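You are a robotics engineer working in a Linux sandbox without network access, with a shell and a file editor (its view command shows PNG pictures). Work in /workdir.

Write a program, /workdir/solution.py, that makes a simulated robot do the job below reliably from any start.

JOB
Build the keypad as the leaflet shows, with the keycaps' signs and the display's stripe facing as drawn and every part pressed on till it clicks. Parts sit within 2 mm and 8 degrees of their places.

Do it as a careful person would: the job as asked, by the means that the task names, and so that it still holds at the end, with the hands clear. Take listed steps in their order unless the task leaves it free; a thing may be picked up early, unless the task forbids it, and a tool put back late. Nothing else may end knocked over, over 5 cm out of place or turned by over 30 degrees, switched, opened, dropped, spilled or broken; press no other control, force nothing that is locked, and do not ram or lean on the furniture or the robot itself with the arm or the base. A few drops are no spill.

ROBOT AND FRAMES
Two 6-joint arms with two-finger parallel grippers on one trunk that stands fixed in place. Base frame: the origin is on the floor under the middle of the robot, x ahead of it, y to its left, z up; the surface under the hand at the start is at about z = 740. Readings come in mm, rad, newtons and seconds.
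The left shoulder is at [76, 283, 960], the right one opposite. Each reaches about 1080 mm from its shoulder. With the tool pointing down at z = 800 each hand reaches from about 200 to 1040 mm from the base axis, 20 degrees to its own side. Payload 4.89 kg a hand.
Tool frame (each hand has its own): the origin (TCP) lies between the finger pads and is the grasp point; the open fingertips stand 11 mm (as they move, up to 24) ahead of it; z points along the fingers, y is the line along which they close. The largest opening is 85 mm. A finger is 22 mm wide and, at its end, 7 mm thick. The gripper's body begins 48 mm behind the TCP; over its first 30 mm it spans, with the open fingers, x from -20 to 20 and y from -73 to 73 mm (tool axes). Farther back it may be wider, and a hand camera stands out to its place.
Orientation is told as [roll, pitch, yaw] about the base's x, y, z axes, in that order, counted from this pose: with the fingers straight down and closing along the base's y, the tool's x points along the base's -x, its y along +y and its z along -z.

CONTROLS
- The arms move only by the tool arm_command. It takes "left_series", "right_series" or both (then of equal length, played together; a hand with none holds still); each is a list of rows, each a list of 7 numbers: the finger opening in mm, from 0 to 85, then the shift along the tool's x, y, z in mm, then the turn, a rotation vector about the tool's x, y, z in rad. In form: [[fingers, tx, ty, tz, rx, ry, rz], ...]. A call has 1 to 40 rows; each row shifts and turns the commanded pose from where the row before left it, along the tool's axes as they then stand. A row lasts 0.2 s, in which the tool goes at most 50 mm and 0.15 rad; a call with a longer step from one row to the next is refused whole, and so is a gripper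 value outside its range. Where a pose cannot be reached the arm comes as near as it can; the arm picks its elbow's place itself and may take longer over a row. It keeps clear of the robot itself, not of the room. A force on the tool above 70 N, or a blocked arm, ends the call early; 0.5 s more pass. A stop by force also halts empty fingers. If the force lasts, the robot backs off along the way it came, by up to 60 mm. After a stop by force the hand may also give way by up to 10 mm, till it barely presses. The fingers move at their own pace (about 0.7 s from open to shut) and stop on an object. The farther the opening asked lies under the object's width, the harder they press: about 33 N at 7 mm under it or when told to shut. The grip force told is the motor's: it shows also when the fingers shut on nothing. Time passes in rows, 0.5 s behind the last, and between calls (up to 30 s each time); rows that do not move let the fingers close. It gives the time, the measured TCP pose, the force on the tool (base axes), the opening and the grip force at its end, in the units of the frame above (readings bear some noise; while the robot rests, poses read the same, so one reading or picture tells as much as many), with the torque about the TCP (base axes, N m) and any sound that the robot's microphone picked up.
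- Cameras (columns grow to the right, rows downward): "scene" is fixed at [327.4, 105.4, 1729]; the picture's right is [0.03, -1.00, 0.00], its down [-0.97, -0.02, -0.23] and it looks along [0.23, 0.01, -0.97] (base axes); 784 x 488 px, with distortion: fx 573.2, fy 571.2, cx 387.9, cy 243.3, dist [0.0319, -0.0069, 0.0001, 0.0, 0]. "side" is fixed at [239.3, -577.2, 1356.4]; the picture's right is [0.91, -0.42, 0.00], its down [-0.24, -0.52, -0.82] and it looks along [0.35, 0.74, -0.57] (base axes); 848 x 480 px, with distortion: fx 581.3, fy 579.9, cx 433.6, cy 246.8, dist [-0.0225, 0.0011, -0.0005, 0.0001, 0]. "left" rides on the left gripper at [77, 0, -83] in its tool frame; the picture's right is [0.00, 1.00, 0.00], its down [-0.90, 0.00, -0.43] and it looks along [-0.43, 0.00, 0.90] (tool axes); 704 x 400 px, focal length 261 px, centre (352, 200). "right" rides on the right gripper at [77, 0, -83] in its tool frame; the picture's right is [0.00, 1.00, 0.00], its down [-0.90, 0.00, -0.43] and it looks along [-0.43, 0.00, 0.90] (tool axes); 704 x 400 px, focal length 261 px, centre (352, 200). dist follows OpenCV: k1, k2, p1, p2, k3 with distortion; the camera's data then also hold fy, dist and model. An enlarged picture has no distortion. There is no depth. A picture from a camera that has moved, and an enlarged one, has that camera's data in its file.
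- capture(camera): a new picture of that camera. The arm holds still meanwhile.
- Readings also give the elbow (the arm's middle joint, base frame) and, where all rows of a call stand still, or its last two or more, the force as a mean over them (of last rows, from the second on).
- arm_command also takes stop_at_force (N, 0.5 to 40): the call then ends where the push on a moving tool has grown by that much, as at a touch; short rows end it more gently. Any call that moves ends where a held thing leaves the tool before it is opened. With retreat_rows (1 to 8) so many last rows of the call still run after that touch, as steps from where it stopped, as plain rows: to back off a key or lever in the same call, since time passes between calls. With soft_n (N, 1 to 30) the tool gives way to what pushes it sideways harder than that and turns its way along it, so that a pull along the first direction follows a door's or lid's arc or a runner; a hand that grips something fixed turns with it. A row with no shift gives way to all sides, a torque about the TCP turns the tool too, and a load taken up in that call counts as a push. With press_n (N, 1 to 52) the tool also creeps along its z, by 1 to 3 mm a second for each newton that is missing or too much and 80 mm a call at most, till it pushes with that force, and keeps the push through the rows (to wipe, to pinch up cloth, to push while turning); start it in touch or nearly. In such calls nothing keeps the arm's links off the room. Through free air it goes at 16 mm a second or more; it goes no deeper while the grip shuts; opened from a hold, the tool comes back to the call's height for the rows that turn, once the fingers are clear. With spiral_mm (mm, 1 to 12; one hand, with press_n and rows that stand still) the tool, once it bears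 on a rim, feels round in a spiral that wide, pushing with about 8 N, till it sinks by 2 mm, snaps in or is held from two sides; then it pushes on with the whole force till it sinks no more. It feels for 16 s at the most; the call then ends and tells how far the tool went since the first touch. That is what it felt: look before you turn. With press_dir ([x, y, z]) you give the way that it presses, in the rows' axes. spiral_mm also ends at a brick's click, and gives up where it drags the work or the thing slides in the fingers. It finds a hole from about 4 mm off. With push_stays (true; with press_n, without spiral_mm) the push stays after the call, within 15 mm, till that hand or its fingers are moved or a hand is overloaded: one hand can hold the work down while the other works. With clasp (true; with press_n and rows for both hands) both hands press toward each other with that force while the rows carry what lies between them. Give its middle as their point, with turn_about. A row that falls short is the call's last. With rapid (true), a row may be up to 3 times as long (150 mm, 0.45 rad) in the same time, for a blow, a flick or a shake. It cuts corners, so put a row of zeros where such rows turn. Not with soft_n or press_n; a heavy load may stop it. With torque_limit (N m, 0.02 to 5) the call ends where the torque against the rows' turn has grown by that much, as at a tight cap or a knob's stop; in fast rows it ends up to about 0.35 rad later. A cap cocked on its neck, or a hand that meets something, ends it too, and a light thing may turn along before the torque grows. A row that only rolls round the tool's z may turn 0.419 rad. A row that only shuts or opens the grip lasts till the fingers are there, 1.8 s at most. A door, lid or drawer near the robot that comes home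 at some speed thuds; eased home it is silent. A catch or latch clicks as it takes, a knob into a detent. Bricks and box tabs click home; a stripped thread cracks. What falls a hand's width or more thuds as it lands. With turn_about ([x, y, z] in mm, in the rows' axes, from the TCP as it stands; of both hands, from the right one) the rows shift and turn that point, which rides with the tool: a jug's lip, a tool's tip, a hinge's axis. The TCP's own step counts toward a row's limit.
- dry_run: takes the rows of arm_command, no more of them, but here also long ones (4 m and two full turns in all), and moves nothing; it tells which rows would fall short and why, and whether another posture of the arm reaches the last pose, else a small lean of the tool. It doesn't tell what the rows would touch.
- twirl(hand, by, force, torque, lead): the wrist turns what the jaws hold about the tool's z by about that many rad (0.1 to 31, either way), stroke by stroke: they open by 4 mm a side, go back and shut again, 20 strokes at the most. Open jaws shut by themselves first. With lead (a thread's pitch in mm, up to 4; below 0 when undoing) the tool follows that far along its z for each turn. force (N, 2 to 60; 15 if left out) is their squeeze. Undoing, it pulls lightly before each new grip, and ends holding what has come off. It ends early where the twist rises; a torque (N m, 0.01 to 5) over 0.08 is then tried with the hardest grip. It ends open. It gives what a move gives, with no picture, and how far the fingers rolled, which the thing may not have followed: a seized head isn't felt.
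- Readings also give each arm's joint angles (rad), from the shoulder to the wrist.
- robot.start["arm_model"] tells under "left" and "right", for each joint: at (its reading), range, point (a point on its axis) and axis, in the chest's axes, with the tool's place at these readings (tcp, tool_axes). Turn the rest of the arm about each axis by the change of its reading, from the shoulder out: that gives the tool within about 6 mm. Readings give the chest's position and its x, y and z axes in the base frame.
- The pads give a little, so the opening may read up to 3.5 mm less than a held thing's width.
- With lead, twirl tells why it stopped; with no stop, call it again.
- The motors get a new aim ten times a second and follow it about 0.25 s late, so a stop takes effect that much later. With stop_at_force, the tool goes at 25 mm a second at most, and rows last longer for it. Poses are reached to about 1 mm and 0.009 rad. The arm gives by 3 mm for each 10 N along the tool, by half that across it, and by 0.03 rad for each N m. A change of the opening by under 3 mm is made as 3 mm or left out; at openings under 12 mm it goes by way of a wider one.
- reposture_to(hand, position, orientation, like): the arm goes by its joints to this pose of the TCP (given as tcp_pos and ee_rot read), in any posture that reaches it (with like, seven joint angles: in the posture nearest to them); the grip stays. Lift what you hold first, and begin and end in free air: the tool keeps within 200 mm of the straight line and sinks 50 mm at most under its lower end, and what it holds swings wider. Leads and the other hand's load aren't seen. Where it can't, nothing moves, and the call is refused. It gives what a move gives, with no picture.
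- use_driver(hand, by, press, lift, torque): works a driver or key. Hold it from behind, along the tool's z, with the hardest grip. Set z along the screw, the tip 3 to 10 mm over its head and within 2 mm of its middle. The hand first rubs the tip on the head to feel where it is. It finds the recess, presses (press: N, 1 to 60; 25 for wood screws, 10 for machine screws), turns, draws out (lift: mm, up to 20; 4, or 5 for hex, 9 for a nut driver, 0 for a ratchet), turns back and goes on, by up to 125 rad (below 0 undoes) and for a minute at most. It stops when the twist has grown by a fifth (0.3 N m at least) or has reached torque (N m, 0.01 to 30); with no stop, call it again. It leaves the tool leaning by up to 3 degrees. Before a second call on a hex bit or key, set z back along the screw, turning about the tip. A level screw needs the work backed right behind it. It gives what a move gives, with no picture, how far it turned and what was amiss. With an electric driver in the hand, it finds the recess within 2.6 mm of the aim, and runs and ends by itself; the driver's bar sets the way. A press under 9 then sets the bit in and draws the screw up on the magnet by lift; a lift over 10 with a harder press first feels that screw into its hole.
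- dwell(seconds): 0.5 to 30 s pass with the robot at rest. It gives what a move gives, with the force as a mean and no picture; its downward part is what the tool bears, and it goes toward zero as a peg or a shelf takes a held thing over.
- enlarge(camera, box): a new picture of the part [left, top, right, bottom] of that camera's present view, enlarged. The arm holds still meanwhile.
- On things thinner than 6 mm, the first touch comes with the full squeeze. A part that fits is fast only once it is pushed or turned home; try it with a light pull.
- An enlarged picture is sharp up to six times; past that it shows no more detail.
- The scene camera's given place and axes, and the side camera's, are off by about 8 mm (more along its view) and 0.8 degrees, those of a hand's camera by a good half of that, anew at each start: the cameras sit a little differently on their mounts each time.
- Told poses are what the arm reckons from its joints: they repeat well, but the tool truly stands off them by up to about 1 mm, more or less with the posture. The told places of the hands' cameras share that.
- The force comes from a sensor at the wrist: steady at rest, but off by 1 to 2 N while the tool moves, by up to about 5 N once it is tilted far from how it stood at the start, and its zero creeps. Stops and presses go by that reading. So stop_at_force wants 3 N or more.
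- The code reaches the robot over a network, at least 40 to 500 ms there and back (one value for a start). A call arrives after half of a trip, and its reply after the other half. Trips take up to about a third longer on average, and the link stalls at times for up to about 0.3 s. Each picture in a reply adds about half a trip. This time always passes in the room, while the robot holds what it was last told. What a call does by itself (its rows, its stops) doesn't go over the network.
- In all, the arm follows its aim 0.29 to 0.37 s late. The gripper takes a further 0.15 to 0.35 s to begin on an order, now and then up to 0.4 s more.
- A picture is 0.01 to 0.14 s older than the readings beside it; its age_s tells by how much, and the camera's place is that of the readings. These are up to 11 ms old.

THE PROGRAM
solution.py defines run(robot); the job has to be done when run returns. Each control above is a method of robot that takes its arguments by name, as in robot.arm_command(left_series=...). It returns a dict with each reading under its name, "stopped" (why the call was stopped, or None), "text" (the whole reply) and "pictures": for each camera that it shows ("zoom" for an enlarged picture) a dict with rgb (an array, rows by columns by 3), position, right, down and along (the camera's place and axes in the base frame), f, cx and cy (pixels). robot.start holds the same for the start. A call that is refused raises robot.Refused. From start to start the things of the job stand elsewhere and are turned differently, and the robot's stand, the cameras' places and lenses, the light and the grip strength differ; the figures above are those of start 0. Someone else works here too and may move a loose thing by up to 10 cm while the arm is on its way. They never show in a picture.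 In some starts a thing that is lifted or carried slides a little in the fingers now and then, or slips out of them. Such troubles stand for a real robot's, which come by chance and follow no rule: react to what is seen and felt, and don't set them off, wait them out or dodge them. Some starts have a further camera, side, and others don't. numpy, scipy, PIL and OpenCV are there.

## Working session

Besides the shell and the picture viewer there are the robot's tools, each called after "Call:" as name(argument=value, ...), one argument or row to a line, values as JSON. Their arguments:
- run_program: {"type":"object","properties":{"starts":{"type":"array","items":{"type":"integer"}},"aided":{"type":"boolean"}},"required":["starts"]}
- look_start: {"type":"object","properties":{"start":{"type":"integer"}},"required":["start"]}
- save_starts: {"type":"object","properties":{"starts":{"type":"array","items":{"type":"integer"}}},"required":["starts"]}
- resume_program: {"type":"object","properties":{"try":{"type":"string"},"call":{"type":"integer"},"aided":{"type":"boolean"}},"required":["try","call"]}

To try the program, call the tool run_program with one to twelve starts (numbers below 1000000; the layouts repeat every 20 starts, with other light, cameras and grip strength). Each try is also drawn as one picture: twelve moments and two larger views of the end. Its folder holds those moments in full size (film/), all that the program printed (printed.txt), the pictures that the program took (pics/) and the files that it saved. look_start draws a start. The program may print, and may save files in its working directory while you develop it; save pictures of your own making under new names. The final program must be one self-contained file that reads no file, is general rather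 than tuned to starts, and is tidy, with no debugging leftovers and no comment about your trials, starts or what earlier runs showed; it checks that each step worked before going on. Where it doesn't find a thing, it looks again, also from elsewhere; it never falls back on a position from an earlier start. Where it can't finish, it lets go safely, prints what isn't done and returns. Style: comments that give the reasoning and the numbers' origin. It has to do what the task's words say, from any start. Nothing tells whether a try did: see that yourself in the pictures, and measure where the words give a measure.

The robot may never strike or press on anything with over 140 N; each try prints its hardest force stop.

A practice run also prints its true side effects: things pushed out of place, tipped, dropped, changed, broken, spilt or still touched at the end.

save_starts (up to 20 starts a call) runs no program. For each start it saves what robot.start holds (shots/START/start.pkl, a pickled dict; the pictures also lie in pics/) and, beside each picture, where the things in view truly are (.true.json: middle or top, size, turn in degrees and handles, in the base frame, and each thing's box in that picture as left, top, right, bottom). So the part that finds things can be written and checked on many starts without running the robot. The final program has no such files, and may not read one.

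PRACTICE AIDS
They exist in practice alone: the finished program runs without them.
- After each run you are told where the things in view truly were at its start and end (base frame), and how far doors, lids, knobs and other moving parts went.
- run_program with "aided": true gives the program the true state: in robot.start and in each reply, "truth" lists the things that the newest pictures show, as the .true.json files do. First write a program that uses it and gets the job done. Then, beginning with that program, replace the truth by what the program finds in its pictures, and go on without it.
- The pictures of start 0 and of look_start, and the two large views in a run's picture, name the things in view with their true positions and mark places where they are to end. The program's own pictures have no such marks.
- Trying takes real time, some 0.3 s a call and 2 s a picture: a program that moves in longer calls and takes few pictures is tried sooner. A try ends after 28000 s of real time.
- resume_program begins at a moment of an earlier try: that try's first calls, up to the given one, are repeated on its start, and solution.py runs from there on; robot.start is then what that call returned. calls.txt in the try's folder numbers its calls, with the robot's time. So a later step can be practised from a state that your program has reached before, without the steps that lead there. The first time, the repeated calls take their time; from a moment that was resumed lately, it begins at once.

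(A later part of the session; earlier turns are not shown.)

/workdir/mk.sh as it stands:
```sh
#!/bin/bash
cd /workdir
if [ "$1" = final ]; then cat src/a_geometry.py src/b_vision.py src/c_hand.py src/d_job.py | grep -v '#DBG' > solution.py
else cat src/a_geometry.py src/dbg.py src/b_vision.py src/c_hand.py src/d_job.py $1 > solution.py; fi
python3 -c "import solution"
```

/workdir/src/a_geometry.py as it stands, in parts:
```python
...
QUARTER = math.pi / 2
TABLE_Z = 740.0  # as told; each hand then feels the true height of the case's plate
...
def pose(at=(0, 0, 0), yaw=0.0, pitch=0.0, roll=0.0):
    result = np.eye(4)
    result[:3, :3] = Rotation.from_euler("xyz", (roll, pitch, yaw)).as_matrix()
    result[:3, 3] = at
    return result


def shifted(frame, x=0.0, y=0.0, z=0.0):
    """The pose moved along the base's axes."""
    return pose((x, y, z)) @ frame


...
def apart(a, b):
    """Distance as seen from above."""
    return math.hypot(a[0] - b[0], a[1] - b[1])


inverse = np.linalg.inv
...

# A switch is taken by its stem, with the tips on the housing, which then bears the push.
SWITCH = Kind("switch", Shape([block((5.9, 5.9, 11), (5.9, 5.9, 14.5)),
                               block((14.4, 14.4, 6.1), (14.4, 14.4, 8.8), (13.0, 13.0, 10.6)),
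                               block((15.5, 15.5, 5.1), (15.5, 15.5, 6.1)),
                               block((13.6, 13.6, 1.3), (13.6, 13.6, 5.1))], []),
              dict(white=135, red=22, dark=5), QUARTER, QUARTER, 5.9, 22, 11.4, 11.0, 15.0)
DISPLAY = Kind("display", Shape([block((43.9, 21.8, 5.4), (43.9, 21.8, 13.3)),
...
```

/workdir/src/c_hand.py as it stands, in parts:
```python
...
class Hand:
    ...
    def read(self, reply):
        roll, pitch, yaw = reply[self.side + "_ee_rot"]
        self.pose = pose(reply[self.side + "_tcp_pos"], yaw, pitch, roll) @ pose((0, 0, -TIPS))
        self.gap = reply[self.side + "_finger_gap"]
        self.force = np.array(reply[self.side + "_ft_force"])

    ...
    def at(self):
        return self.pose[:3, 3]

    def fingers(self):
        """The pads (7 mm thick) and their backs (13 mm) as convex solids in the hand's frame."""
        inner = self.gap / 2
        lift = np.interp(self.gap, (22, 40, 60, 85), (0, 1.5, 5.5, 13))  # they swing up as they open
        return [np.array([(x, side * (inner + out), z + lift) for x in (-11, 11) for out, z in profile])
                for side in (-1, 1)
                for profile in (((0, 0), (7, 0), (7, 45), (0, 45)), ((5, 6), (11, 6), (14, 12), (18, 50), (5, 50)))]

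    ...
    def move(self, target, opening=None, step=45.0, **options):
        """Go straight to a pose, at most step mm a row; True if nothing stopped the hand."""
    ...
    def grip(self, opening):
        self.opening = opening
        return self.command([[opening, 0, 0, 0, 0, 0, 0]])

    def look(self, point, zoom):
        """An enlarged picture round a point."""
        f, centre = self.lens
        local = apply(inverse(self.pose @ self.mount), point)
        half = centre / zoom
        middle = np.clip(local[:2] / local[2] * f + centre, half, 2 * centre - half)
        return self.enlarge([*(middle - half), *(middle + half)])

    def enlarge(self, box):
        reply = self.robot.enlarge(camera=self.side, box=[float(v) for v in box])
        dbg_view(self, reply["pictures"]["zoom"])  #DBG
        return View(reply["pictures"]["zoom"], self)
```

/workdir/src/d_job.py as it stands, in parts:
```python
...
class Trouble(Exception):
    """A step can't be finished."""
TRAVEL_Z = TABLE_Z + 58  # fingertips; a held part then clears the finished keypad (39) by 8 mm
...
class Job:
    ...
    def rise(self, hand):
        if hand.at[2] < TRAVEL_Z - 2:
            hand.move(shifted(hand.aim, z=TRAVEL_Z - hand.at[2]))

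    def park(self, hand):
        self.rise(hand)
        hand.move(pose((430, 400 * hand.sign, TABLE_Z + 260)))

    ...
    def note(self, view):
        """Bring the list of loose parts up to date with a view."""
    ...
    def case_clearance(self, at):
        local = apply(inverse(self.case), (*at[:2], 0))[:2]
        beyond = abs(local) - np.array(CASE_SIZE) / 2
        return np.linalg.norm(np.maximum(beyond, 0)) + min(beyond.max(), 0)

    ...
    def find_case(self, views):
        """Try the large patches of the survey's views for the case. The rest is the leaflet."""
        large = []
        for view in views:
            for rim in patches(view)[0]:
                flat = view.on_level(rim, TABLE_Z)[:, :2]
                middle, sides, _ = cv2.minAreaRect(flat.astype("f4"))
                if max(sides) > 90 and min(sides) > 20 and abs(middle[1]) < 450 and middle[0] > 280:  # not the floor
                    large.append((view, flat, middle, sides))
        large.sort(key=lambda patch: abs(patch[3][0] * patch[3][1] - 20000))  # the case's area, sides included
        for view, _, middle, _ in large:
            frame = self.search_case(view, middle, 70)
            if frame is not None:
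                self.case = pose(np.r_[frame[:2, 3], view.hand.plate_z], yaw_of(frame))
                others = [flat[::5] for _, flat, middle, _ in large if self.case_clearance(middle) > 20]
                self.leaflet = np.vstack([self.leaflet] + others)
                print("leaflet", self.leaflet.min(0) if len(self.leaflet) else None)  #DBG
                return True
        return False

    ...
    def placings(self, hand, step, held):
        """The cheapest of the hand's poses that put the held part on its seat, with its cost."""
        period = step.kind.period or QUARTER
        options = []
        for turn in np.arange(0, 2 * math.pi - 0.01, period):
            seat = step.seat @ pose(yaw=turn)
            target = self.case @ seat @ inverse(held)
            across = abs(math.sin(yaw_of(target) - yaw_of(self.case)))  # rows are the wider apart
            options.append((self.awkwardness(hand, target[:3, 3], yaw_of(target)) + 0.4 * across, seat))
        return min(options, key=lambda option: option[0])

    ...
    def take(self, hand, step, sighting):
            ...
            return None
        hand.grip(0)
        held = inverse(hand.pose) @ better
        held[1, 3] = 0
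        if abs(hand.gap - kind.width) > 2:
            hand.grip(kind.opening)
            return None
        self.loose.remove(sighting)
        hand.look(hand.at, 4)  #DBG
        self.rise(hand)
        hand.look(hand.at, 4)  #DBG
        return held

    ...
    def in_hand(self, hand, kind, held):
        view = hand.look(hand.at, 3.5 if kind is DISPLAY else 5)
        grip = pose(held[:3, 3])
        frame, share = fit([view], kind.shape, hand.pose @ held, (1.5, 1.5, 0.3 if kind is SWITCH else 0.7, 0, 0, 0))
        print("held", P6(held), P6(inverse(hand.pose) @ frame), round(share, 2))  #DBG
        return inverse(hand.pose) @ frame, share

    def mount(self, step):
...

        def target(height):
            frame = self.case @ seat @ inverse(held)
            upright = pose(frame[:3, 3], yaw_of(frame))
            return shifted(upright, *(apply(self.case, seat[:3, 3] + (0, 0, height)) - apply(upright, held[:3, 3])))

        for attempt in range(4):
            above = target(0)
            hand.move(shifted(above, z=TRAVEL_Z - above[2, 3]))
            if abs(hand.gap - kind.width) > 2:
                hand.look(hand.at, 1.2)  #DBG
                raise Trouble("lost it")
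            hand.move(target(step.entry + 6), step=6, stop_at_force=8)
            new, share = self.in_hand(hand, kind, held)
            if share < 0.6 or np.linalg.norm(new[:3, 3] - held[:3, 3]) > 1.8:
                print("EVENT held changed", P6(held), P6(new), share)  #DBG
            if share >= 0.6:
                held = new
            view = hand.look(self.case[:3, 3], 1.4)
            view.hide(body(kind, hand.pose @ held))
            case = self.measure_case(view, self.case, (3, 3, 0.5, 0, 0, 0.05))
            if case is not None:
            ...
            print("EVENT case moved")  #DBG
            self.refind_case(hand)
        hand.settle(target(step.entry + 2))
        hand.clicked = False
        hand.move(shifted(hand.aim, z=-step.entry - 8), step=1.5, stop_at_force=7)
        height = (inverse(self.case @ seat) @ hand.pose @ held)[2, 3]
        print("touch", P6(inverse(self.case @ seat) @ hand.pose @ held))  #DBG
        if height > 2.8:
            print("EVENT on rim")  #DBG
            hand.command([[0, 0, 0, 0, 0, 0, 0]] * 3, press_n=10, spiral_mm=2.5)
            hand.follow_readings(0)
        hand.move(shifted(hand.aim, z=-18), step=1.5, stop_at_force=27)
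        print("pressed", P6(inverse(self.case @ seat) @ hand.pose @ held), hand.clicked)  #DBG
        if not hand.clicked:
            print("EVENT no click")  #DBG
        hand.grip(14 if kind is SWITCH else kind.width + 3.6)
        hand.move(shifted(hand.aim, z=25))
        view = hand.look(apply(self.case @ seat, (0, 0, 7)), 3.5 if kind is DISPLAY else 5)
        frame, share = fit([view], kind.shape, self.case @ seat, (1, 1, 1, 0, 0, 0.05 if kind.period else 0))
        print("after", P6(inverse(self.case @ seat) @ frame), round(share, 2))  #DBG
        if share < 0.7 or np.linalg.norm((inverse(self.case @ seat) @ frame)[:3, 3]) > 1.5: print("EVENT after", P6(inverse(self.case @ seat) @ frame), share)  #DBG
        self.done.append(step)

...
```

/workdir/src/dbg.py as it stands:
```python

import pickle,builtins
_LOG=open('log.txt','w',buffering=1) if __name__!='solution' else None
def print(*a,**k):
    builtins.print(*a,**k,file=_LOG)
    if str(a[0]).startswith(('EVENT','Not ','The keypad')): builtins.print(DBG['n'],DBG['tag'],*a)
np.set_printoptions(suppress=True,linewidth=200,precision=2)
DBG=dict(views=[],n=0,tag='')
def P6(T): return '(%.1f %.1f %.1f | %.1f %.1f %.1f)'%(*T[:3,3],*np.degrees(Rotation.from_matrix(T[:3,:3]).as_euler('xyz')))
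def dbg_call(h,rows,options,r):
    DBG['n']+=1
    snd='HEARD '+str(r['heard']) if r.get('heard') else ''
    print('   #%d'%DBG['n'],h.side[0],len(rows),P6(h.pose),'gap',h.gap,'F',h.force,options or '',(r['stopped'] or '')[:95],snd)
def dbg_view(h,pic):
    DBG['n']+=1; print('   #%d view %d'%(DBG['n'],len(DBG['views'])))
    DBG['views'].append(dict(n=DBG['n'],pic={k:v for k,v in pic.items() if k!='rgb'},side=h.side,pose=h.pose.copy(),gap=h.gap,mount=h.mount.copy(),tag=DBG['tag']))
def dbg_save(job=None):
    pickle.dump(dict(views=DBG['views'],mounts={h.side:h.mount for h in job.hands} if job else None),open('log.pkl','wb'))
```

Call:
run_program(
  starts=[0,1,2,3],
)

```text
start 0: the program ran to its end; ended at 160 s after 118 calls; force stops 0; side effects: none; picture: runs/011_start0/film.png
truly, at the start (base frame, mm): keypad case middle [516.0, -12.0, 756.0], turned 179.0 degrees; key switch middle [546.0, 353.0, 748.0], turned 155.0 degrees; key switch middle [575.0, 97.0, 748.0], turned -66.0 degrees; key switch middle [509.0, 254.0, 748.0], turned 119.0 degrees; key switch middle [733.0, 48.0, 748.0], turned -95.0 degrees; key switch middle [645.0, 86.0, 748.0], turned 75.0 degrees; key switch middle [479.0, 77.0, 748.0], turned -161.0 degrees; key switch middle [719.0, -49.0, 748.0], turned 6.0 degrees; key switch middle [525.0, 181.0, 748.0], turned 65.0 degrees; red keycap middle [722.0, -108.0, 745.0], turned -48.0 degrees; yellow keycap middle [769.0, -149.0, 745.0], turned 36.0 degrees; white keycap middle [719.0, 199.0, 745.0], turned -30.0 degrees; purple keycap middle [690.0, 91.0, 745.0], turned -5.0 degrees; blue keycap middle [672.0, -116.0, 745.0], turned -5.0 degrees; orange keycap middle [603.0, -141.0, 745.0], turned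 50.0 degrees; green keycap middle [566.0, -211.0, 745.0], turned -14.0 degrees
truly, at the end (base frame, mm): keypad case middle [513.0, -10.0, 756.0], turned 179.0 degrees; key switch middle [546.0, 353.0, 748.0], turned 155.0 degrees; key switch middle [564.0, 60.0, 747.0], turned -77.0 degrees; key switch middle [509.0, 254.0, 748.0], turned 119.0 degrees; key switch middle [527.0, -2.0, 763.0], turned -91.0 degrees; key switch middle [645.0, 86.0, 748.0], turned 75.0 degrees; key switch middle [500.0, -2.0, 763.0], turned -91.0 degrees; key switch middle [554.0, -3.0, 763.0], turned -1.0 degrees; key switch middle [525.0, 181.0, 748.0], turned 65.0 degrees; red keycap middle [722.0, -108.0, 745.0], turned -48.0 degrees; yellow keycap middle [769.0, -149.0, 745.0], turned 36.0 degrees; white keycap middle [719.0, 199.0, 745.0], turned -30.0 degrees; purple keycap middle [690.0, 91.0, 745.0], turned -5.0 degrees; blue keycap middle [672.0, -116.0, 745.0], turned -5.0 degrees; orange keycap middle [603.0, -141.0, 745.0], turned 50.0 degrees; green keycap middle [566.0, -211.0, 745.0], turned -14.0 degrees
97 switch 3 EVENT on rim
102 switch 3 EVENT after (0.6 -1.5 -2.3 | 0.0 0.0 -0.1) 0.19736842105263158
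116 switch 4 Not finished: lost it

start 1: the program ran to its end; ended at 633 s after 480 calls; force stops 0; side effects: none; picture: runs/011_start1/film.png
truly, at the start (base frame, mm): keypad case middle [543.0, 113.0, 756.0], turned -88.0 degrees; key switch middle [596.0, 391.0, 748.0], turned -116.0 degrees; key switch middle [436.0, 10.0, 748.0], turned -151.0 degrees; key switch middle [451.0, 248.0, 748.0], turned 124.0 degrees; key switch middle [634.0, 5.0, 748.0], turned 78.0 degrees; key switch middle [393.0, 185.0, 748.0], turned -141.0 degrees; key switch middle [594.0, 219.0, 748.0], turned 56.0 degrees; key switch middle [544.0, -60.0, 748.0], turned 162.0 degrees; key switch middle [649.0, -77.0, 748.0], turned 20.0 degrees; red keycap middle [661.0, -129.0, 745.0], turned -121.0 degrees; yellow keycap middle [740.0, -116.0, 745.0], turned -31.0 degrees; white keycap middle [676.0, 282.0, 745.0], turned -15.0 degrees; purple keycap middle [687.0, 98.0, 745.0], turned 126.0 degrees; blue keycap middle [375.0, -65.0, 745.0], turned 125.0 degrees; orange keycap middle [336.0, 56.0, 745.0], turned 133.0 degrees; green keycap middle [569.0, 2.0, 745.0], turned 176.0 degrees
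truly, at the end (base frame, mm): keypad case middle [545.0, 114.0, 756.0], turned -89.0 degrees; key switch middle [510.0, 72.0, 763.0], turned -179.0 degrees; key switch middle [536.0, 127.0, 763.0], turned -89.0 degrees; key switch middle [508.0, 126.0, 763.0], turned 1.0 degrees; key switch middle [536.0, 154.0, 763.0], turned -179.0 degrees; key switch middle [509.0, 99.0, 763.0], turned -179.0 degrees; key switch middle [508.0, 153.0, 763.0], turned 1.0 degrees; key switch middle [537.0, 100.0, 763.0], turned -89.0 degrees; key switch middle [538.0, 73.0, 763.0], turned 90.0 degrees; red keycap middle [536.0, 154.0, 771.0], turned -88.0 degrees; yellow keycap middle [536.0, 127.0, 771.0], turned -89.0 degrees; white keycap middle [537.0, 100.0, 771.0], turned -89.0 degrees; purple keycap middle [538.0, 73.0, 771.0], turned 91.0 degrees; blue keycap middle [508.0, 153.0, 771.0], turned -89.0 degrees; orange keycap middle [508.0, 126.0, 771.0], turned -90.0 degrees; green keycap middle [509.0, 99.0, 771.0], turned -89.0 degrees
50 switch 1 EVENT held changed (-0.3 0.0 -12.0 | -0.1 0.2 89.7) (-0.3 -0.5 -12.0 | -0.1 0.2 89.7) 0.45454545454545453
94 switch 3 EVENT held changed (0.3 0.0 -10.9 | -0.2 0.1 89.8) (-0.5 0.0 -9.8 | -0.2 0.1 89.8) 0.5
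134 switch 5 EVENT take failed
150 switch 5 EVENT held changed (0.2 0.0 -11.2 | 0.2 -0.2 90.4) (1.1 -0.7 -13.1 | 0.2 -0.2 90.4) 0.6896551724137931
172 switch 6 EVENT held changed (-0.1 0.0 -11.4 | 0.1 -0.3 0.1) (0.9 -0.8 -13.0 | 0.1 -0.3 0.1) 0.8387096774193549

start 2: the program ran to its end; ended at 619 s after 491 calls; force stops 0; side effects: none; picture: runs/011_start2/film.png
truly, at the start (base frame, mm): keypad case middle [539.0, 189.0, 756.0], turned -74.0 degrees; key switch middle [724.0, 5.0, 748.0], turned -13.0 degrees; key switch middle [599.0, 41.0, 748.0], turned -10.0 degrees; key switch middle [748.0, 138.0, 748.0], turned 118.0 degrees; key switch middle [524.0, -68.0, 748.0], turned -50.0 degrees; key switch middle [783.0, -147.0, 748.0], turned -72.0 degrees; key switch middle [645.0, -163.0, 748.0], turned 86.0 degrees; key switch middle [761.0, 47.0, 748.0], turned 128.0 degrees; key switch middle [720.0, 190.0, 748.0], turned 167.0 degrees; red keycap middle [653.0, -129.0, 745.0], turned -82.0 degrees; yellow keycap middle [654.0, -321.0, 745.0], turned 104.0 degrees; white keycap middle [637.0, -269.0, 745.0], turned -93.0 degrees; purple keycap middle [680.0, -82.0, 745.0], turned -69.0 degrees; blue keycap middle [563.0, -45.0, 745.0], turned 31.0 degrees; orange keycap middle [852.0, -185.0, 745.0], turned 170.0 degrees; green keycap middle [787.0, -60.0, 745.0], turned -104.0 degrees
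truly, at the end (base frame, mm): keypad case middle [539.0, 188.0, 756.0], turned -74.0 degrees; key switch middle [535.0, 172.0, 763.0], turned 106.0 degrees; key switch middle [520.0, 224.0, 763.0], turned 105.0 degrees; key switch middle [515.0, 139.0, 763.0], turned 16.0 degrees; key switch middle [528.0, 198.0, 763.0], turned 15.0 degrees; key switch middle [501.0, 191.0, 763.0], turned 15.0 degrees; key switch middle [493.0, 217.0, 763.0], turned 105.0 degrees; key switch middle [542.0, 146.0, 763.0], turned -164.0 degrees; key switch middle [508.0, 165.0, 763.0], turned 105.0 degrees; red keycap middle [520.0, 224.0, 771.0], turned 16.0 degrees; yellow keycap middle [528.0, 198.0, 771.0], turned -75.0 degrees; white keycap middle [535.0, 172.0, 771.0], turned 16.0 degrees; purple keycap middle [542.0, 147.0, 772.0], turned -76.0 degrees; blue keycap middle [493.0, 217.0, 771.0], turned -74.0 degrees; orange keycap middle [501.0, 191.0, 771.0], turned -75.0 degrees; green keycap middle [508.0, 165.0, 772.0], turned -74.0 degrees
110 switch 4 EVENT take failed
131 switch 4 EVENT on rim
136 switch 4 EVENT after (1.9 0.2 -4.3 | 0.0 0.0 0.3) 0.5897435897435898
347 purple keycap EVENT no click
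416 green keycap EVENT no click

start 3: the program ran to its end; ended at 174 s after 140 calls; force stops 0; side effects: none; picture: runs/011_start3/film.png
truly, at the start (base frame, mm): keypad case middle [596.0, -99.0, 756.0], turned 70.0 degrees; key switch middle [679.0, 121.0, 748.0], turned 179.0 degrees; key switch middle [635.0, 132.0, 748.0], turned 111.0 degrees; key switch middle [749.0, 76.0, 748.0], turned 83.0 degrees; key switch middle [661.0, 169.0, 748.0], turned 88.0 degrees; key switch middle [674.0, 244.0, 748.0], turned -39.0 degrees; key switch middle [525.0, 23.0, 748.0], turned -94.0 degrees; key switch middle [482.0, 46.0, 748.0], turned -99.0 degrees; key switch middle [545.0, 193.0, 748.0], turned -85.0 degrees; red keycap middle [723.0, -123.0, 745.0], turned 168.0 degrees; yellow keycap middle [453.0, -142.0, 745.0], turned -95.0 degrees; white keycap middle [601.0, -332.0, 745.0], turned -33.0 degrees; purple keycap middle [783.0, -190.0, 745.0], turned -93.0 degrees; blue keycap middle [512.0, 112.0, 745.0], turned 129.0 degrees; orange keycap middle [523.0, -261.0, 745.0], turned 3.0 degrees; green keycap middle [393.0, -97.0, 745.0], turned -141.0 degrees
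truly, at the end (base frame, mm): keypad case middle [588.0, -162.0, 756.0], turned 70.0 degrees; key switch middle [634.0, -43.0, 748.0], turned 107.0 degrees; key switch middle [635.0, 132.0, 748.0], turned 111.0 degrees; key switch middle [600.0, -152.0, 763.0], turned -20.0 degrees; key switch middle [661.0, 169.0, 748.0], turned 88.0 degrees; key switch middle [674.0, 244.0, 748.0], turned -39.0 degrees; key switch middle [581.0, -203.0, 763.0], turned -20.0 degrees; key switch middle [591.0, -177.0, 763.0], turned -110.0 degrees; key switch middle [545.0, 193.0, 748.0], turned -85.0 degrees; red keycap middle [723.0, -123.0, 745.0], turned 168.0 degrees; yellow keycap middle [453.0, -142.0, 745.0], turned -95.0 degrees; white keycap middle [601.0, -332.0, 745.0], turned -33.0 degrees; purple keycap middle [783.0, -190.0, 745.0], turned -93.0 degrees; blue keycap middle [512.0, 112.0, 745.0], turned 129.0 degrees; orange keycap middle [523.0, -261.0, 745.0], turned 3.0 degrees; green keycap middle [393.0, -97.0, 745.0], turned -141.0 degrees
52 switch 1 EVENT case moved
123 switch 4 EVENT take failed
138 switch 4 Not finished: lost it
```

```bash
cd /workdir; cat > dev/sec.py <<'E'
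import sys,re
t=open(f'/workdir/runs/{sys.argv[1]}/log.txt').read().split('===== ')
for a in sys.argv[2:]:
    for s in (t[:1] if a=='0' else [x for x in t if x.startswith(a)]):
        s=s.replace("stopped in row","STOP").replace("the force on the tool changed by as much as was asked; the comm","force").replace("'stop_at_force'","saf").replace('array','')
        s=re.sub(r'\n   #(\d+) view (\d+)',r'  [#\1 v\2]',s)
        print('\n'.join(l[:190] for l in s.split('\n')))
E
cat > dev/pics.py <<'E'
import sys,glob,subprocess
fs=sorted(glob.glob(f'/workdir/runs/{sys.argv[1]}/pics/*_zoom.png'),key=lambda f:int(f.split('/')[-1].split('_')[0]))
import cv2,numpy as np
ids=[int(a) for a in sys.argv[2:]]; cols=3 if len(ids)>4 else 2
ims=[cv2.putText(cv2.resize(cv2.imread(fs[i]),(528,300),interpolation=cv2.INTER_AREA),str(i),(4,16),0,.6,(255,0,255),2) for i in ids]
while len(ims)%cols: ims.append(ims[0]*0)
cv2.imwrite('/workdir/view/g.png',np.vstack([np.hstack(ims[i:i+cols]) for i in range(0,len(ims),cols)]))
E
python3 dev/sec.py 011_start0 "switch 3" "switch 4"; python3 dev/sec.py 011_start3 "switch 4";  python3 dev/sec.py 011_start2 purple green
```

```text
switch 3
   #80 r 1 (529.2 -4.1 797.7 | 0.0 0.3 -0.8) gap 14.0 F [-0.3  0.3  0.6]   
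   #81 r 11 (430.2 -399.9 1000.0 | 0.1 0.0 0.2) gap 14.0 F [0.2 0.1 0.2]   
   #82 l 9 (478.9 78.6 807.9 | -0.1 0.0 -0.2) gap 22.0 F [-0.2  0.5  0.1]     [#83 v28]
wide [('switch', ([523.31, 180.45])), ('switch', ([478.46,  76.54]))]
first (479.3 76.0 739.5 | 0.0 0.0 18.8) 0.92
clear 12.8
   #84 l 9 (478.5 76.9 798.1 | -0.1 0.1 -71.2) gap 22.0 F [-0.5  0.8 -0.3]   
   #85 l 1 (478.8 76.8 771.7 | -0.2 0.1 -71.1) gap 22.0 F [0.4 0.4 0.3]     [#86 v29]
second (478.9 76.1 739.8 | 0.0 0.0 19.1) 0.85 0.92
   #87 l 5 (478.6 76.1 750.8 | -0.1 0.1 -71.1) gap 22.0 F [-0.1  0.7  0.2] {saf: 8}  
   #88 l 1 (478.4 76.2 750.8 | -0.1 0.1 -71.1) gap 5.9 F [-0.3  0.4  0.5]     [#89 v30]
   #90 l 2 (478.2 76.3 797.7 | -0.2 0.2 -71.1) gap 5.9 F [-0.6  0.7 -0.7]     [#91 v31]
   #92 l 9 (502.2 -3.3 798.3 | -0.1 0.0 -1.5) gap 5.9 F [0.3 0.7 0. ]   
   #93 l 4 (501.8 -3.6 777.4 | 0.0 0.0 -1.5) gap 5.9 F [ 0.1  0.9 -0.4] {saf: 8}    [#94 v32]
held (0.3 0.0 -11.0 | -0.1 -0.1 90.2) (0.8 -0.0 -12.3 | -0.1 -0.1 90.2) 0.92  [#95 v33]
case (516.1 -11.9 760.0 | 0.0 0.0 179.0) (515.6 -12.3 759.5 | 0.0 0.0 178.9) 0.93 143
   #96 l 1 (501.1 -3.6 774.4 | -0.1 0.0 -1.5) gap 5.9 F [0.2 0.8 0.2]   
   #97 l 9 (501.2 -3.4 770.8 | 0.0 0.0 -1.5) gap 5.9 F [0.5 0.6 0. ] {saf: 7} STOP 6 (left hand): forcean 
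touch (0.6 0.3 3.9 | -0.1 -0.1 -0.2)
EVENT on rim
   #98 l 3 (499.9 -1.4 767.2 | -0.7 -0.9 -1.4) gap 5.9 F [0.1 1.  0.7] {'press_n': 10, 'spiral_mm': 2.5} STOP 3 (left hand): it sank and bears again, or is held from two sides; the commanded
   #99 l 12 (500.1 -1.7 765.8 | -0.8 -0.9 -1.5) gap 5.9 F [0.6 0.5 1.1] {saf: 27} STOP 10 (left hand): forcea HEARD snap
pressed (2.1 1.3 -1.0 | -1.0 0.7 -0.2) True
   #100 l 1 (500.0 -1.7 765.7 | -0.8 -0.9 -1.5) gap 14.0 F [ 0.1  0.6 -0.1]   
   #101 l 1 (500.3 -2.0 790.7 | -0.8 -0.9 -1.5) gap 14.0 F [-0.3  0.5 -0.8]     [#102 v34]
after (0.6 -1.5 -2.3 | 0.0 0.0 -0.1) 0.2
EVENT after (0.6 -1.5 -2.3 | 0.0 0.0 -0.1) 0.19736842105263158

switch 4
   #103 l 1 (499.9 -2.1 797.7 | -0.8 -0.9 -1.5) gap 14.0 F [ 0.4  1.  -0.4]   
   #104 l 3 (574.2 97.7 807.5 | -0.1 0.0 -0.1) gap 22.0 F [-0.2  0.3 -0.4]     [#105 v35]
wide [('black keycap', ([636.64,   8.57])), ('switch', ([574.35,  96.83])), ('switch', ([524.55, 180.64]))]
first (575.3 96.0 739.5 | 0.0 0.0 23.0) 0.84
clear 27.0
   #106 l 3 (575.2 95.1 797.5 | 0.0 0.0 23.1) gap 22.0 F [-0.2  0.3 -0.2]   
   #107 l 1 (575.2 94.9 771.5 | 0.0 0.0 23.0) gap 22.0 F [0.  0.  0.2]     [#108 v36]
second (575.5 96.1 739.6 | 0.0 0.0 23.4) 0.85 0.99
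   #109 l 5 (574.9 96.1 750.7 | 0.0 0.0 23.5) gap 22.0 F [-0.5  0.6  0. ] {saf: 8}  
   #110 l 1 (576.1 96.1 751.0 | 0.0 0.0 23.5) gap 22.0 F [-0.3  0.5  0.3]   
   #111 l 1 (576.1 96.0 751.3 | 0.0 0.0 23.5) gap 5.9 F [-0.6  0.6  0.8]     [#112 v37]
   #113 l 2 (575.5 96.2 797.5 | 0.0 0.0 23.5) gap 5.9 F [-0.1  0.5 -0.8]     [#114 v38]
   #115 l 4 (476.5 -3.1 797.8 | 0.0 -0.2 -0.7) gap 0.0 F [ 0.3  0.  -0.2]  STOP 4 (left hand): the held thing left the tool; the commanded pose is now the measu   [#116 v39]
Not finished: lost it
   #117 l 11 (429.8 400.1 999.7 | -0.4 0.1 -0.2) gap 0.0 F [-0.2  0.1  0. ]   
   #118 r 1 (430.7 -399.7 999.8 | -0.1 0.1 0.2) gap 14.0 F [0.1 0.1 0.7]   

switch 4
   #114 l 1 (599.5 -151.8 798.0 | 0.2 -0.1 -110.7) gap 14.0 F [-0.2  0.   0.1]   
   #115 l 14 (677.4 120.5 809.3 | 0.5 0.2 0.4) gap 22.0 F [-0.7 -0.1 -0.1]     [#116 v38]
wide [('switch', ([677.7, 121.1])), ('black keycap', ([675.32,  67.98])), ('switch', ([660.24, 168.27])), ('switch', ([633.94, 131.59]))]
first (678.1 120.9 739.8 | 0.0 0.0 -1.3) 0.91
clear 13.3
   #117 l 1 (677.8 121.4 798.4 | 0.3 0.1 -1.1) gap 22.0 F [-0.4  0.3  0.8]   
   #118 l 1 (677.9 120.7 772.2 | 0.3 0.1 -1.1) gap 22.0 F [-0.7  0.8  0.2]     [#119 v39]
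second (677.8 120.7 740.5 | 0.0 0.0 -1.0) 0.87 0.89
   #120 l 4 (677.0 121.6 752.4 | 0.3 0.0 -0.6) gap 22.0 F [-0.4 -0.1  0.8] {saf: 8}  
   #121 l 1 (677.9 120.8 752.1 | 0.3 0.0 -0.6) gap 22.0 F [-0.3 -0.1  0.4]   
   #122 l 1 (678.3 119.7 755.2 | 0.1 -0.1 -0.6) gap 0.0 F [-1.1 -2.1  6. ]   
   #123 l 1 (678.3 119.6 755.5 | 0.1 -0.1 -0.6) gap 22.0 F [-0.3 -0.2 -0.4]   
EVENT take failed
   #124 l 1 (678.2 120.8 794.3 | 0.1 -0.1 -0.6) gap 22.0 F [-0.7 -0.1 -0.3]   
   #125 l 4 (678.2 120.5 970.8 | -0.1 0.2 0.4) gap 85.0 F [-0.1  0.   0.3]     [#126 v40]
   #127 l 4 (678.9 118.9 808.3 | 0.5 0.1 0.4) gap 21.7 F [-0.3  0.6  0.2]     [#128 v41]
wide [('switch', ([677.67, 119.03])), ('black keycap', ([675.18,  67.39])), ('switch', ([660.18, 168.13])), ('switch', ([633.86, 131.43]))]
first (678.2 118.8 739.8 | 0.0 0.0 -0.8) 0.91
clear 14.9
   #129 l 1 (678.0 119.1 798.6 | 0.0 0.3 -0.6) gap 21.7 F [-0.3 -0.3  0.5]   
   #130 l 1 (678.1 119.2 772.2 | 0.0 0.3 -0.6) gap 21.7 F [-0.2 -0.5  0.3]     [#131 v42]
second (678.3 119.0 739.8 | 0.0 0.0 -0.6) 0.9 1.0
   #132 l 5 (678.0 119.1 751.7 | 0.0 0.3 -0.6) gap 21.7 F [-0.6  0.8  0.6] {saf: 8}  
   #133 l 1 (678.1 119.1 751.7 | 0.0 0.3 -0.6) gap 5.9 F [-0.4  0.7  0.7]     [#134 v43]
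   #135 l 2 (677.7 119.1 797.8 | -0.0 0.4 -0.6) gap 5.9 F [-0.8 -0.1 -0.5]     [#136 v44]
   #137 l 14 (620.4 -89.0 797.4 | -0.2 0.5 -93.5) gap 0.0 F [-0.3  0.1 -0.5]  STOP 12 (left hand): the held thing left the tool; the commanded pose is now the meas   [#138 v45]
Not finished: lost it
   #139 l 13 (429.5 399.5 999.5 | -0.5 -0.2 -0.1) gap 0.0 F [-0.8  0.   0.2]   
   #140 r 1 (430.5 -399.4 1000.6 | -0.2 0.1 0.0) gap 14.0 F [ 0.4 -0.3 -0.3]   

purple keycap
   #330 r 1 (535.1 173.0 798.0 | -0.2 -0.1 105.7) gap 21.5 F [ 0.   0.2 -0.6]   
   #331 r 14 (679.0 -81.8 808.1 | 0.2 0.4 -0.4) gap 27.5 F [-0.4  0.7  0.4]     [#332 v105]
wide [('black keycap', ([ 711.63, -136.05])), ('purple keycap', ([679.66, -80.6 ]))]
first (680.9 -81.2 739.8 | 0.0 0.0 111.0) 1.0
clear 22.6
   #333 r 3 (680.5 -81.2 797.7 | 0.1 0.5 20.5) gap 27.5 F [-0.3  0.5  0.4]   
   #334 r 1 (680.1 -80.9 771.4 | 0.1 0.0 21.0) gap 27.5 F [-0.2  0.7  0.3]     [#335 v106]
second (680.8 -81.2 740.0 | 0.0 0.0 111.1) 1.0 1.0
   #336 r 6 (680.5 -81.1 744.5 | 0.1 0.0 21.0) gap 27.5 F [-0.1  0.3  0.5] {saf: 8}  
   #337 r 1 (680.5 -81.2 744.5 | 0.1 0.0 21.0) gap 18.0 F [0.  0.4 0.6]     [#338 v107]
   #339 r 2 (679.9 -81.3 797.7 | 0.1 0.0 21.0) gap 18.0 F [-0.5  0.7 -0.3]     [#340 v108]
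   #341 r 6 (542.1 146.9 798.2 | -0.1 0.0 15.1) gap 18.0 F [-0.2 -0.2 -0.6]   
   #342 r 3 (542.4 147.0 780.1 | 0.0 0.0 15.2) gap 18.0 F [-0.3  0.4  0.2] {saf: 8}    [#343 v109]
held (0.3 0.0 -4.5 | 0.0 0.1 90.1) (0.2 -0.0 -4.6 | 0.0 0.1 90.1) 1.0  [#344 v110]
case (539.3 187.5 759.6 | 0.0 0.0 -74.5) (539.0 187.9 759.8 | 0.0 0.0 -74.4) 0.97 76
   #345 r 1 (541.6 147.2 776.6 | 0.0 0.0 15.2) gap 18.0 F [-0.3  0.1  0.3]   
   #346 r 8 (542.0 146.7 771.4 | 0.0 0.0 15.2) gap 18.0 F [-0.1  0.   0.4] {saf: 7} STOP 8 (right hand): forcea 
touch (-0.1 -0.0 0.9 | 0.0 0.1 -0.3)
   #347 r 12 (542.0 146.6 771.3 | -0.1 0.0 15.2) gap 18.0 F [-0.1 -0.1  0.5] {saf: 27} STOP 10 (right hand): force 
pressed (-0.2 -0.0 0.8 | 0.0 0.2 -0.3) False
EVENT no click
   #348 r 1 (541.9 147.0 771.4 | -0.1 0.0 15.1) gap 21.5 F [ 0.6 -0.8  0.3]   
   #349 r 1 (541.6 146.8 796.3 | 0.0 0.0 15.2) gap 21.5 F [-0.3  0.  -0.6]     [#350 v111]
after (-0.3 -0.3 1.0 | 0.0 0.0 -0.5) 1.0

green keycap
   #398 r 1 (500.6 191.3 797.7 | 0.2 -0.1 105.4) gap 21.5 F [ 0.   0.1 -0.6]   
   #399 r 14 (788.0 -60.1 808.5 | 0.2 0.1 0.1) gap 27.5 F [ 0.   0.6 -0.4]     [#400 v126]
wide [('green keycap', ([786.39, -59.53]))]
first (787.3 -59.6 739.8 | 0.0 0.0 -104.3) 0.92
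clear 73.5
   #401 r 10 (786.5 -59.4 798.4 | 0.1 -0.1 75.7) gap 27.5 F [ 0.5  0.2 -0.2]   
   #402 r 1 (786.9 -59.2 772.8 | 0.1 0.0 75.6) gap 27.5 F [0.1 0.6 0.2]     [#403 v127]
second (787.6 -59.7 739.4 | 0.0 0.0 -104.6) 0.97 1.0
   #404 r 6 (786.9 -59.1 743.9 | 0.0 -0.1 75.6) gap 27.5 F [0.2 0.7 0.4] {saf: 8}  
   #405 r 1 (787.8 -59.6 744.3 | 0.0 -0.1 75.6) gap 27.5 F [0.  0.8 0.3]   
   #406 r 1 (787.8 -59.6 744.3 | 0.0 -0.1 75.6) gap 18.0 F [-0.1  0.6  0.2]     [#407 v128]
   #408 r 2 (787.6 -59.6 798.0 | 0.0 -0.1 75.6) gap 18.0 F [ 0.3  0.  -0.8]     [#409 v129]
   #410 r 8 (506.9 166.1 796.5 | -0.1 0.1 105.5) gap 18.0 F [ 0.3 -0.1 -0.1]   
   #411 r 3 (508.2 166.5 780.8 | -0.1 0.0 105.4) gap 18.0 F [-0.1  0.2  0.3] {saf: 8}    [#412 v130]
held (-0.2 0.0 -4.9 | 0.0 -0.1 179.8) (-1.0 -0.1 -3.9 | 0.0 -0.1 179.8) 1.0  [#413 v131]
case (539.1 188.2 759.6 | 0.0 0.0 -74.8) (539.6 187.6 759.8 | 0.0 0.0 -74.9) 0.88 65
   #414 r 1 (508.2 166.5 775.4 | 0.0 0.1 105.4) gap 18.0 F [-0.1 -0.2  0.5]   
   #415 r 8 (508.0 166.1 771.1 | 0.0 0.1 105.5) gap 18.0 F [-0.3 -0.1  1. ] {saf: 7} STOP 7 (right hand): forcea 
touch (0.1 0.0 1.4 | 0.0 -0.2 0.2)
   #416 r 12 (508.0 166.0 770.9 | 0.0 0.1 105.4) gap 18.0 F [-0.1  0.   1. ] {saf: 27} STOP 10 (right hand): force 
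pressed (0.2 -0.0 1.2 | 0.0 -0.2 0.1) False
EVENT no click
   #417 r 1 (508.2 167.0 771.2 | 0.0 0.1 105.4) gap 21.5 F [-0.1  0.4 -0.3]   
   #418 r 1 (508.1 166.6 795.4 | -0.1 0.1 105.4) gap 21.5 F [ 0.   0.  -0.6]     [#419 v132]
after (0.1 0.1 1.2 | 0.0 0.0 -0.2) 1.0
```

```bash
cd /workdir; python3 dev/pics.py 011_start0 31 32 34 38 39 33; grep -h "^touch" runs/011_start*/log.txt | tr -d '()' | awk '{printf "%s,%s,%s  ", $2,$3,$4} END {print ""}'; grep -h "^after" runs/011_start[12]/log.txt | tr -d '()' | awk '{printf "%s,%s,%s,%s  ", $2,$3,$4,$9} END {print ""}'; ls runs/011_start0/film | tail -4
```

```text
0.3,-0.1,1.1  0.3,-0.2,0.8  0.6,0.3,3.9  0.3,0.0,1.3  0.1,-0.7,1.6  0.3,0.2,2.2  1.0,-0.1,-0.5  -0.5,-0.5,0.4  0.8,0.1,1.9  0.3,-0.2,1.6  -0.1,-0.3,0.5  0.3,0.3,2.0  0.0,0.1,1.0  -0.1,0.1,1.7  0.1,0.2,1.2  -0.3,0.1,0.9  -0.6,0.0,1.0  0.3,0.8,1.4  0.1,0.2,1.4  0.1,-0.4,0.6  -0.1,-0.4,1.9  -0.0,-0.1,2.2  -0.2,-0.7,0.5  0.2,-0.2,1.0  -0.1,0.2,1.9  -0.1,-0.0,3.7  0.7,0.2,0.3  0.1,-0.0,1.2  0.3,-0.5,0.9  0.2,-0.3,1.7  0.2,0.6,1.5  -0.5,0.1,1.5  0.2,-0.7,1.8  0.2,0.3,1.5  -0.1,-0.0,0.9  0.4,0.1,1.2  -0.3,0.8,1.6  0.1,0.0,1.4  0.4,0.2,0.7  -0.0,0.1,2.2  0.0,-0.3,2.4  0.2,0.1,2.4  0.6,-0.0,0.7  0.1,0.2,1.8  
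0.1,-0.0,0.4,0.84  -0.4,-0.2,1.3,0.75  -0.0,0.1,0.7,0.74  -0.1,-0.0,0.6,0.8  -0.5,0.3,0.1,0.84  -0.2,0.1,-0.2,0.91  0.1,-0.1,0.3,0.78  0.0,0.2,0.1,0.79  0.2,0.1,1.0,1.0  -0.2,-0.2,-0.2,1.0  0.1,0.0,-0.0,1.0  0.0,0.3,0.1,0.88  -0.3,0.1,0.0,1.0  -0.3,-0.1,0.0,1.0  -1.1,0.3,0.1,1.0  0.2,0.1,0.4,1.0  0.5,-0.5,-0.5,0.98  0.1,-0.2,0.7,1.0  0.0,-0.3,0.8,0.88  -0.0,-0.2,0.2,0.84  -0.1,0.5,0.3,0.76  0.1,-0.1,0.2,0.73  1.9,0.2,-4.3,0.59  0.2,0.1,0.5,0.76  -0.1,0.0,0.3,0.86  -0.1,0.1,0.3,0.79  -0.1,-0.3,0.6,0.82  0.1,0.3,0.5,1.0  -0.7,0.2,0.1,1.0  0.1,-0.5,0.6,1.0  -0.0,0.4,0.3,0.93  -0.3,-0.3,1.0,1.0  -0.1,-0.0,-0.3,1.0  -0.1,0.6,-0.0,1.0  0.1,0.1,1.2,1.0  0.4,-0.0,-0.3,0.88  -0.1,-0.0,0.8,0.94  0.1,-0.3,0.9,0.97  
08_100s.png
09_122s.png
10_145s.png
11_160s.png
```

View /workdir/view/g.png

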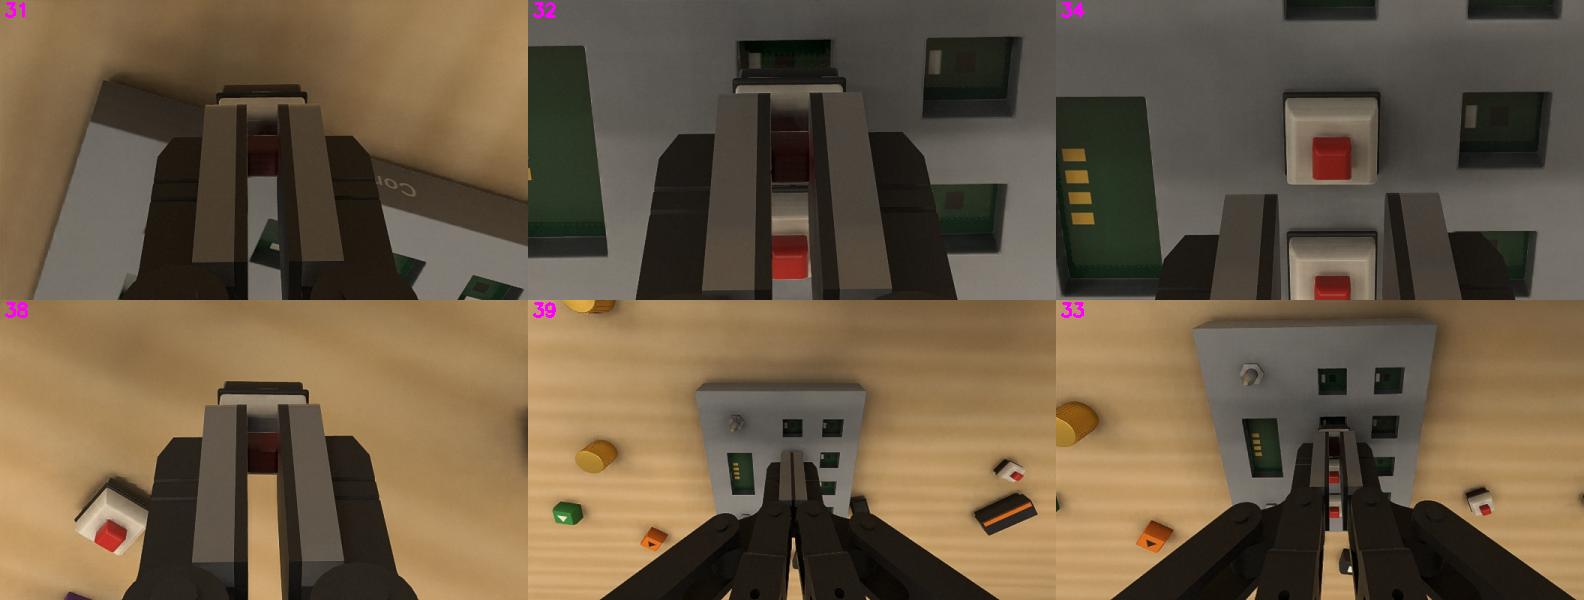

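```bash
cd /workdir; cat > solution.py <<'E'
def run(robot):
    for i in range(22):
        r=robot.arm_command(right_series=[[0,0,0,1 if i else 4,0,0,0]]); print(r['right_tcp_pos'],r['right_ft_force'],r['right_finger_force'],r.get('heard'))
E
```

```text
(no output)
```

Call:
resume_program(
  try="011_start2",
  call=347,
)

```text
start 2: the program ran to its end; ended at 468 s after 22 calls; force stops 0; side effects: kp key purple is still touched; kp key white is still touched; picture: runs/012_start2/film.png
truly, at the start (base frame, mm): keypad case middle [539.0, 189.0, 756.0], turned -74.0 degrees; key switch middle [724.0, 5.0, 748.0], turned -13.0 degrees; key switch middle [599.0, 41.0, 748.0], turned -10.0 degrees; key switch middle [748.0, 138.0, 748.0], turned 118.0 degrees; key switch middle [524.0, -68.0, 748.0], turned -50.0 degrees; key switch middle [783.0, -147.0, 748.0], turned -72.0 degrees; key switch middle [645.0, -163.0, 748.0], turned 86.0 degrees; key switch middle [761.0, 47.0, 748.0], turned 128.0 degrees; key switch middle [720.0, 190.0, 748.0], turned 167.0 degrees; red keycap middle [653.0, -129.0, 745.0], turned -82.0 degrees; yellow keycap middle [654.0, -321.0, 745.0], turned 104.0 degrees; white keycap middle [637.0, -269.0, 745.0], turned -93.0 degrees; purple keycap middle [680.0, -82.0, 745.0], turned -69.0 degrees; blue keycap middle [563.0, -45.0, 745.0], turned 31.0 degrees; orange keycap middle [852.0, -185.0, 745.0], turned 170.0 degrees; green keycap middle [787.0, -60.0, 745.0], turned -104.0 degrees
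truly, at the end (base frame, mm): keypad case middle [539.0, 187.0, 756.0], turned -74.0 degrees; key switch middle [535.0, 172.0, 763.0], turned 106.0 degrees; key switch middle [520.0, 224.0, 763.0], turned 105.0 degrees; key switch middle [515.0, 139.0, 763.0], turned 16.0 degrees; key switch middle [528.0, 198.0, 763.0], turned 15.0 degrees; key switch middle [501.0, 191.0, 763.0], turned 15.0 degrees; key switch middle [493.0, 217.0, 763.0], turned 105.0 degrees; key switch middle [542.0, 146.0, 763.0], turned -164.0 degrees; key switch middle [508.0, 165.0, 763.0], turned 106.0 degrees; red keycap middle [520.0, 224.0, 771.0], turned 16.0 degrees; yellow keycap middle [528.0, 198.0, 771.0], turned -75.0 degrees; white keycap middle [535.0, 172.0, 771.0], turned 16.0 degrees; purple keycap middle [542.0, 146.0, 771.0], turned -74.0 degrees; blue keycap middle [563.0, -45.0, 745.0], turned 31.0 degrees; orange keycap middle [852.0, -185.0, 745.0], turned 170.0 degrees; green keycap middle [787.0, -60.0, 745.0], turned -104.0 degrees
[542.1, 146.8, 795.6] [-3.7, -4.2, 9.4] 40.1 None
[542.0, 146.7, 795.6] [-2.8, -1.9, 9.6] 39.6 None
[542.1, 146.8, 795.3] [-4.9, -5.2, 13.6] 40.0 None
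[542.0, 146.7, 795.3] [-3.8, -3.2, 14.9] 39.7 None
[542.0, 146.7, 795.3] [-4.4, -3.6, 16.9] 39.8 None
[541.8, 146.4, 794.5] [-4.0, -4.4, 17.4] 39.3 snap
[541.8, 146.5, 794.5] [-6.5, -7.4, 20.9] 39.8 None
[541.8, 146.5, 794.5] [-6.6, -7.3, 21.9] 39.5 None
[541.9, 146.5, 794.5] [-7.4, -8.4, 24.7] 39.8 None
[541.9, 146.5, 794.5] [-7.7, -8.5, 26.7] 39.6 None
[541.9, 146.5, 794.5] [-8.2, -8.8, 28.5] 39.7 None
[541.9, 146.5, 794.5] [-8.6, -9.6, 30.5] 39.8 None
[541.9, 146.5, 794.5] [-9.0, -10.0, 32.4] 39.9 None
[541.9, 146.5, 794.5] [-9.3, -10.5, 34.7] 39.4 None
[542.0, 146.5, 794.5] [-9.9, -10.7, 36.6] 39.3 None
[542.0, 146.6, 794.4] [-10.4, -11.6, 39.2] 39.9 None
[541.9, 146.5, 794.4] [-8.6, -12.2, 40.3] 40.3 None
[542.1, 146.5, 794.3] [-11.0, -12.3, 43.1] 39.6 None
[542.0, 146.5, 794.3] [-8.3, -11.2, 44.2] 39.6 None
[542.2, 146.4, 794.2] [-9.8, -14.7, 47.2] 40.1 None
[542.1, 146.3, 794.1] [-8.8, -12.5, 48.3] 40.4 None
[542.2, 146.4, 794.1] [-10.7, -15.4, 51.0] 40.1 None
```

```bash
cd /workdir; python3 - <<'E'
s=open('src/a_geometry.py').read()
s=s.replace("5.9, 22, 11.4, 11.0","14.3, 25, 6.6, 11.0").replace("# A switch is taken by its stem, with the tips on the housing, which then bears the push.","# A switch is taken by the upright part of its housing, just over the flange.")
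open('src/a_geometry.py','w').write(s)
s=open('src/c_hand.py').read()
s=s.replace("for profile in (((0, 0), (7, 0), (7, 45), (0, 45)), ((5, 6), (11, 6), (14, 12), (18, 50), (5, 50)))]",
"""for profile in (((0, 0), (7, 0), (7, 45), (0, 45)), ((5, 6), (11, 6), (14, 12), (16, 50), (5, 50)),
                                ((5, 34), (20, 34), (60 - inner, 66), (-inner, 66)))]""")
open('src/c_hand.py','w').write(s)
s=open('src/d_job.py').read()
s=s.replace("+ 0.4 * across","+ 2 * across * (step.kind.grip_turn == QUARTER)")
s=s.replace("(1.5, 1.5, 0.3 if kind is SWITCH else 0.7, 0, 0, 0)","(1.5, 1.5, 0.3, 0, 0, 0)")
s=s.replace('''        hand.look(hand.at, 4)  #DBG
        self.rise(hand)
        hand.look(hand.at, 4)  #DBG
''','''        self.rise(hand)
''')
s=s.replace('''            hand.move(shifted(above, z=TRAVEL_Z - above[2, 3]))
            if abs(hand.gap - kind.width) > 2:
                hand.look(hand.at, 1.2)  #DBG
                raise Trouble("lost it")
            hand.move(target(step.entry + 6), step=6, stop_at_force=8)
''','''            origin = hand.at.copy()
            if hand.gap > 3:
                hand.move(shifted(above, z=TRAVEL_Z - above[2, 3]), step=25)
            if hand.gap > 3:
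                hand.move(target(step.entry + 6), step=6, stop_at_force=8)
            if hand.gap < 3:
                print("EVENT lost", origin, hand.at)  #DBG
                self.rise(hand)
                hand.move(pose((*(hand.at[:2] * 0.7 + origin[:2] * 0.3), TABLE_Z + 200)), opening=85)
                before = list(self.loose)
                self.note(hand.enlarge([132, 0, 572, 250]))
                print("EVENT new", [(s.kind.name, s.at) for s in self.loose if all(apart(s.at, o.at) > 10 for o in before)])  #DBG
                return self.mount(step)
''')
s=s.replace('''        hand.move(shifted(hand.aim, z=-18), step=1.5, stop_at_force=27)
''','''        for force in (33, 38, 40):
            hand.move(shifted(hand.aim, z=-22), step=1, stop_at_force=force)
            if hand.clicked:
                break
            print("EVENT press again")  #DBG
''')
s=s.replace("hand.grip(14 if kind is SWITCH else kind.width + 3.6)","hand.grip(hand.gap + 3.6)")
s=s.replace("middle[0] > 280:  # not the floor","middle[0] > 280:  # not the floor").replace("if self.case_clearance(middle) > 20]","if self.case_clearance(middle) > 20 and middle[0] > 650]")
s=s.replace('print("EVENT on rim")','print("EVENT on rim", P6(inverse(self.case @ seat) @ hand.pose @ held))')
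open('src/d_job.py','w').write(s)
E
./mk.sh
```

```text
(no output)
```

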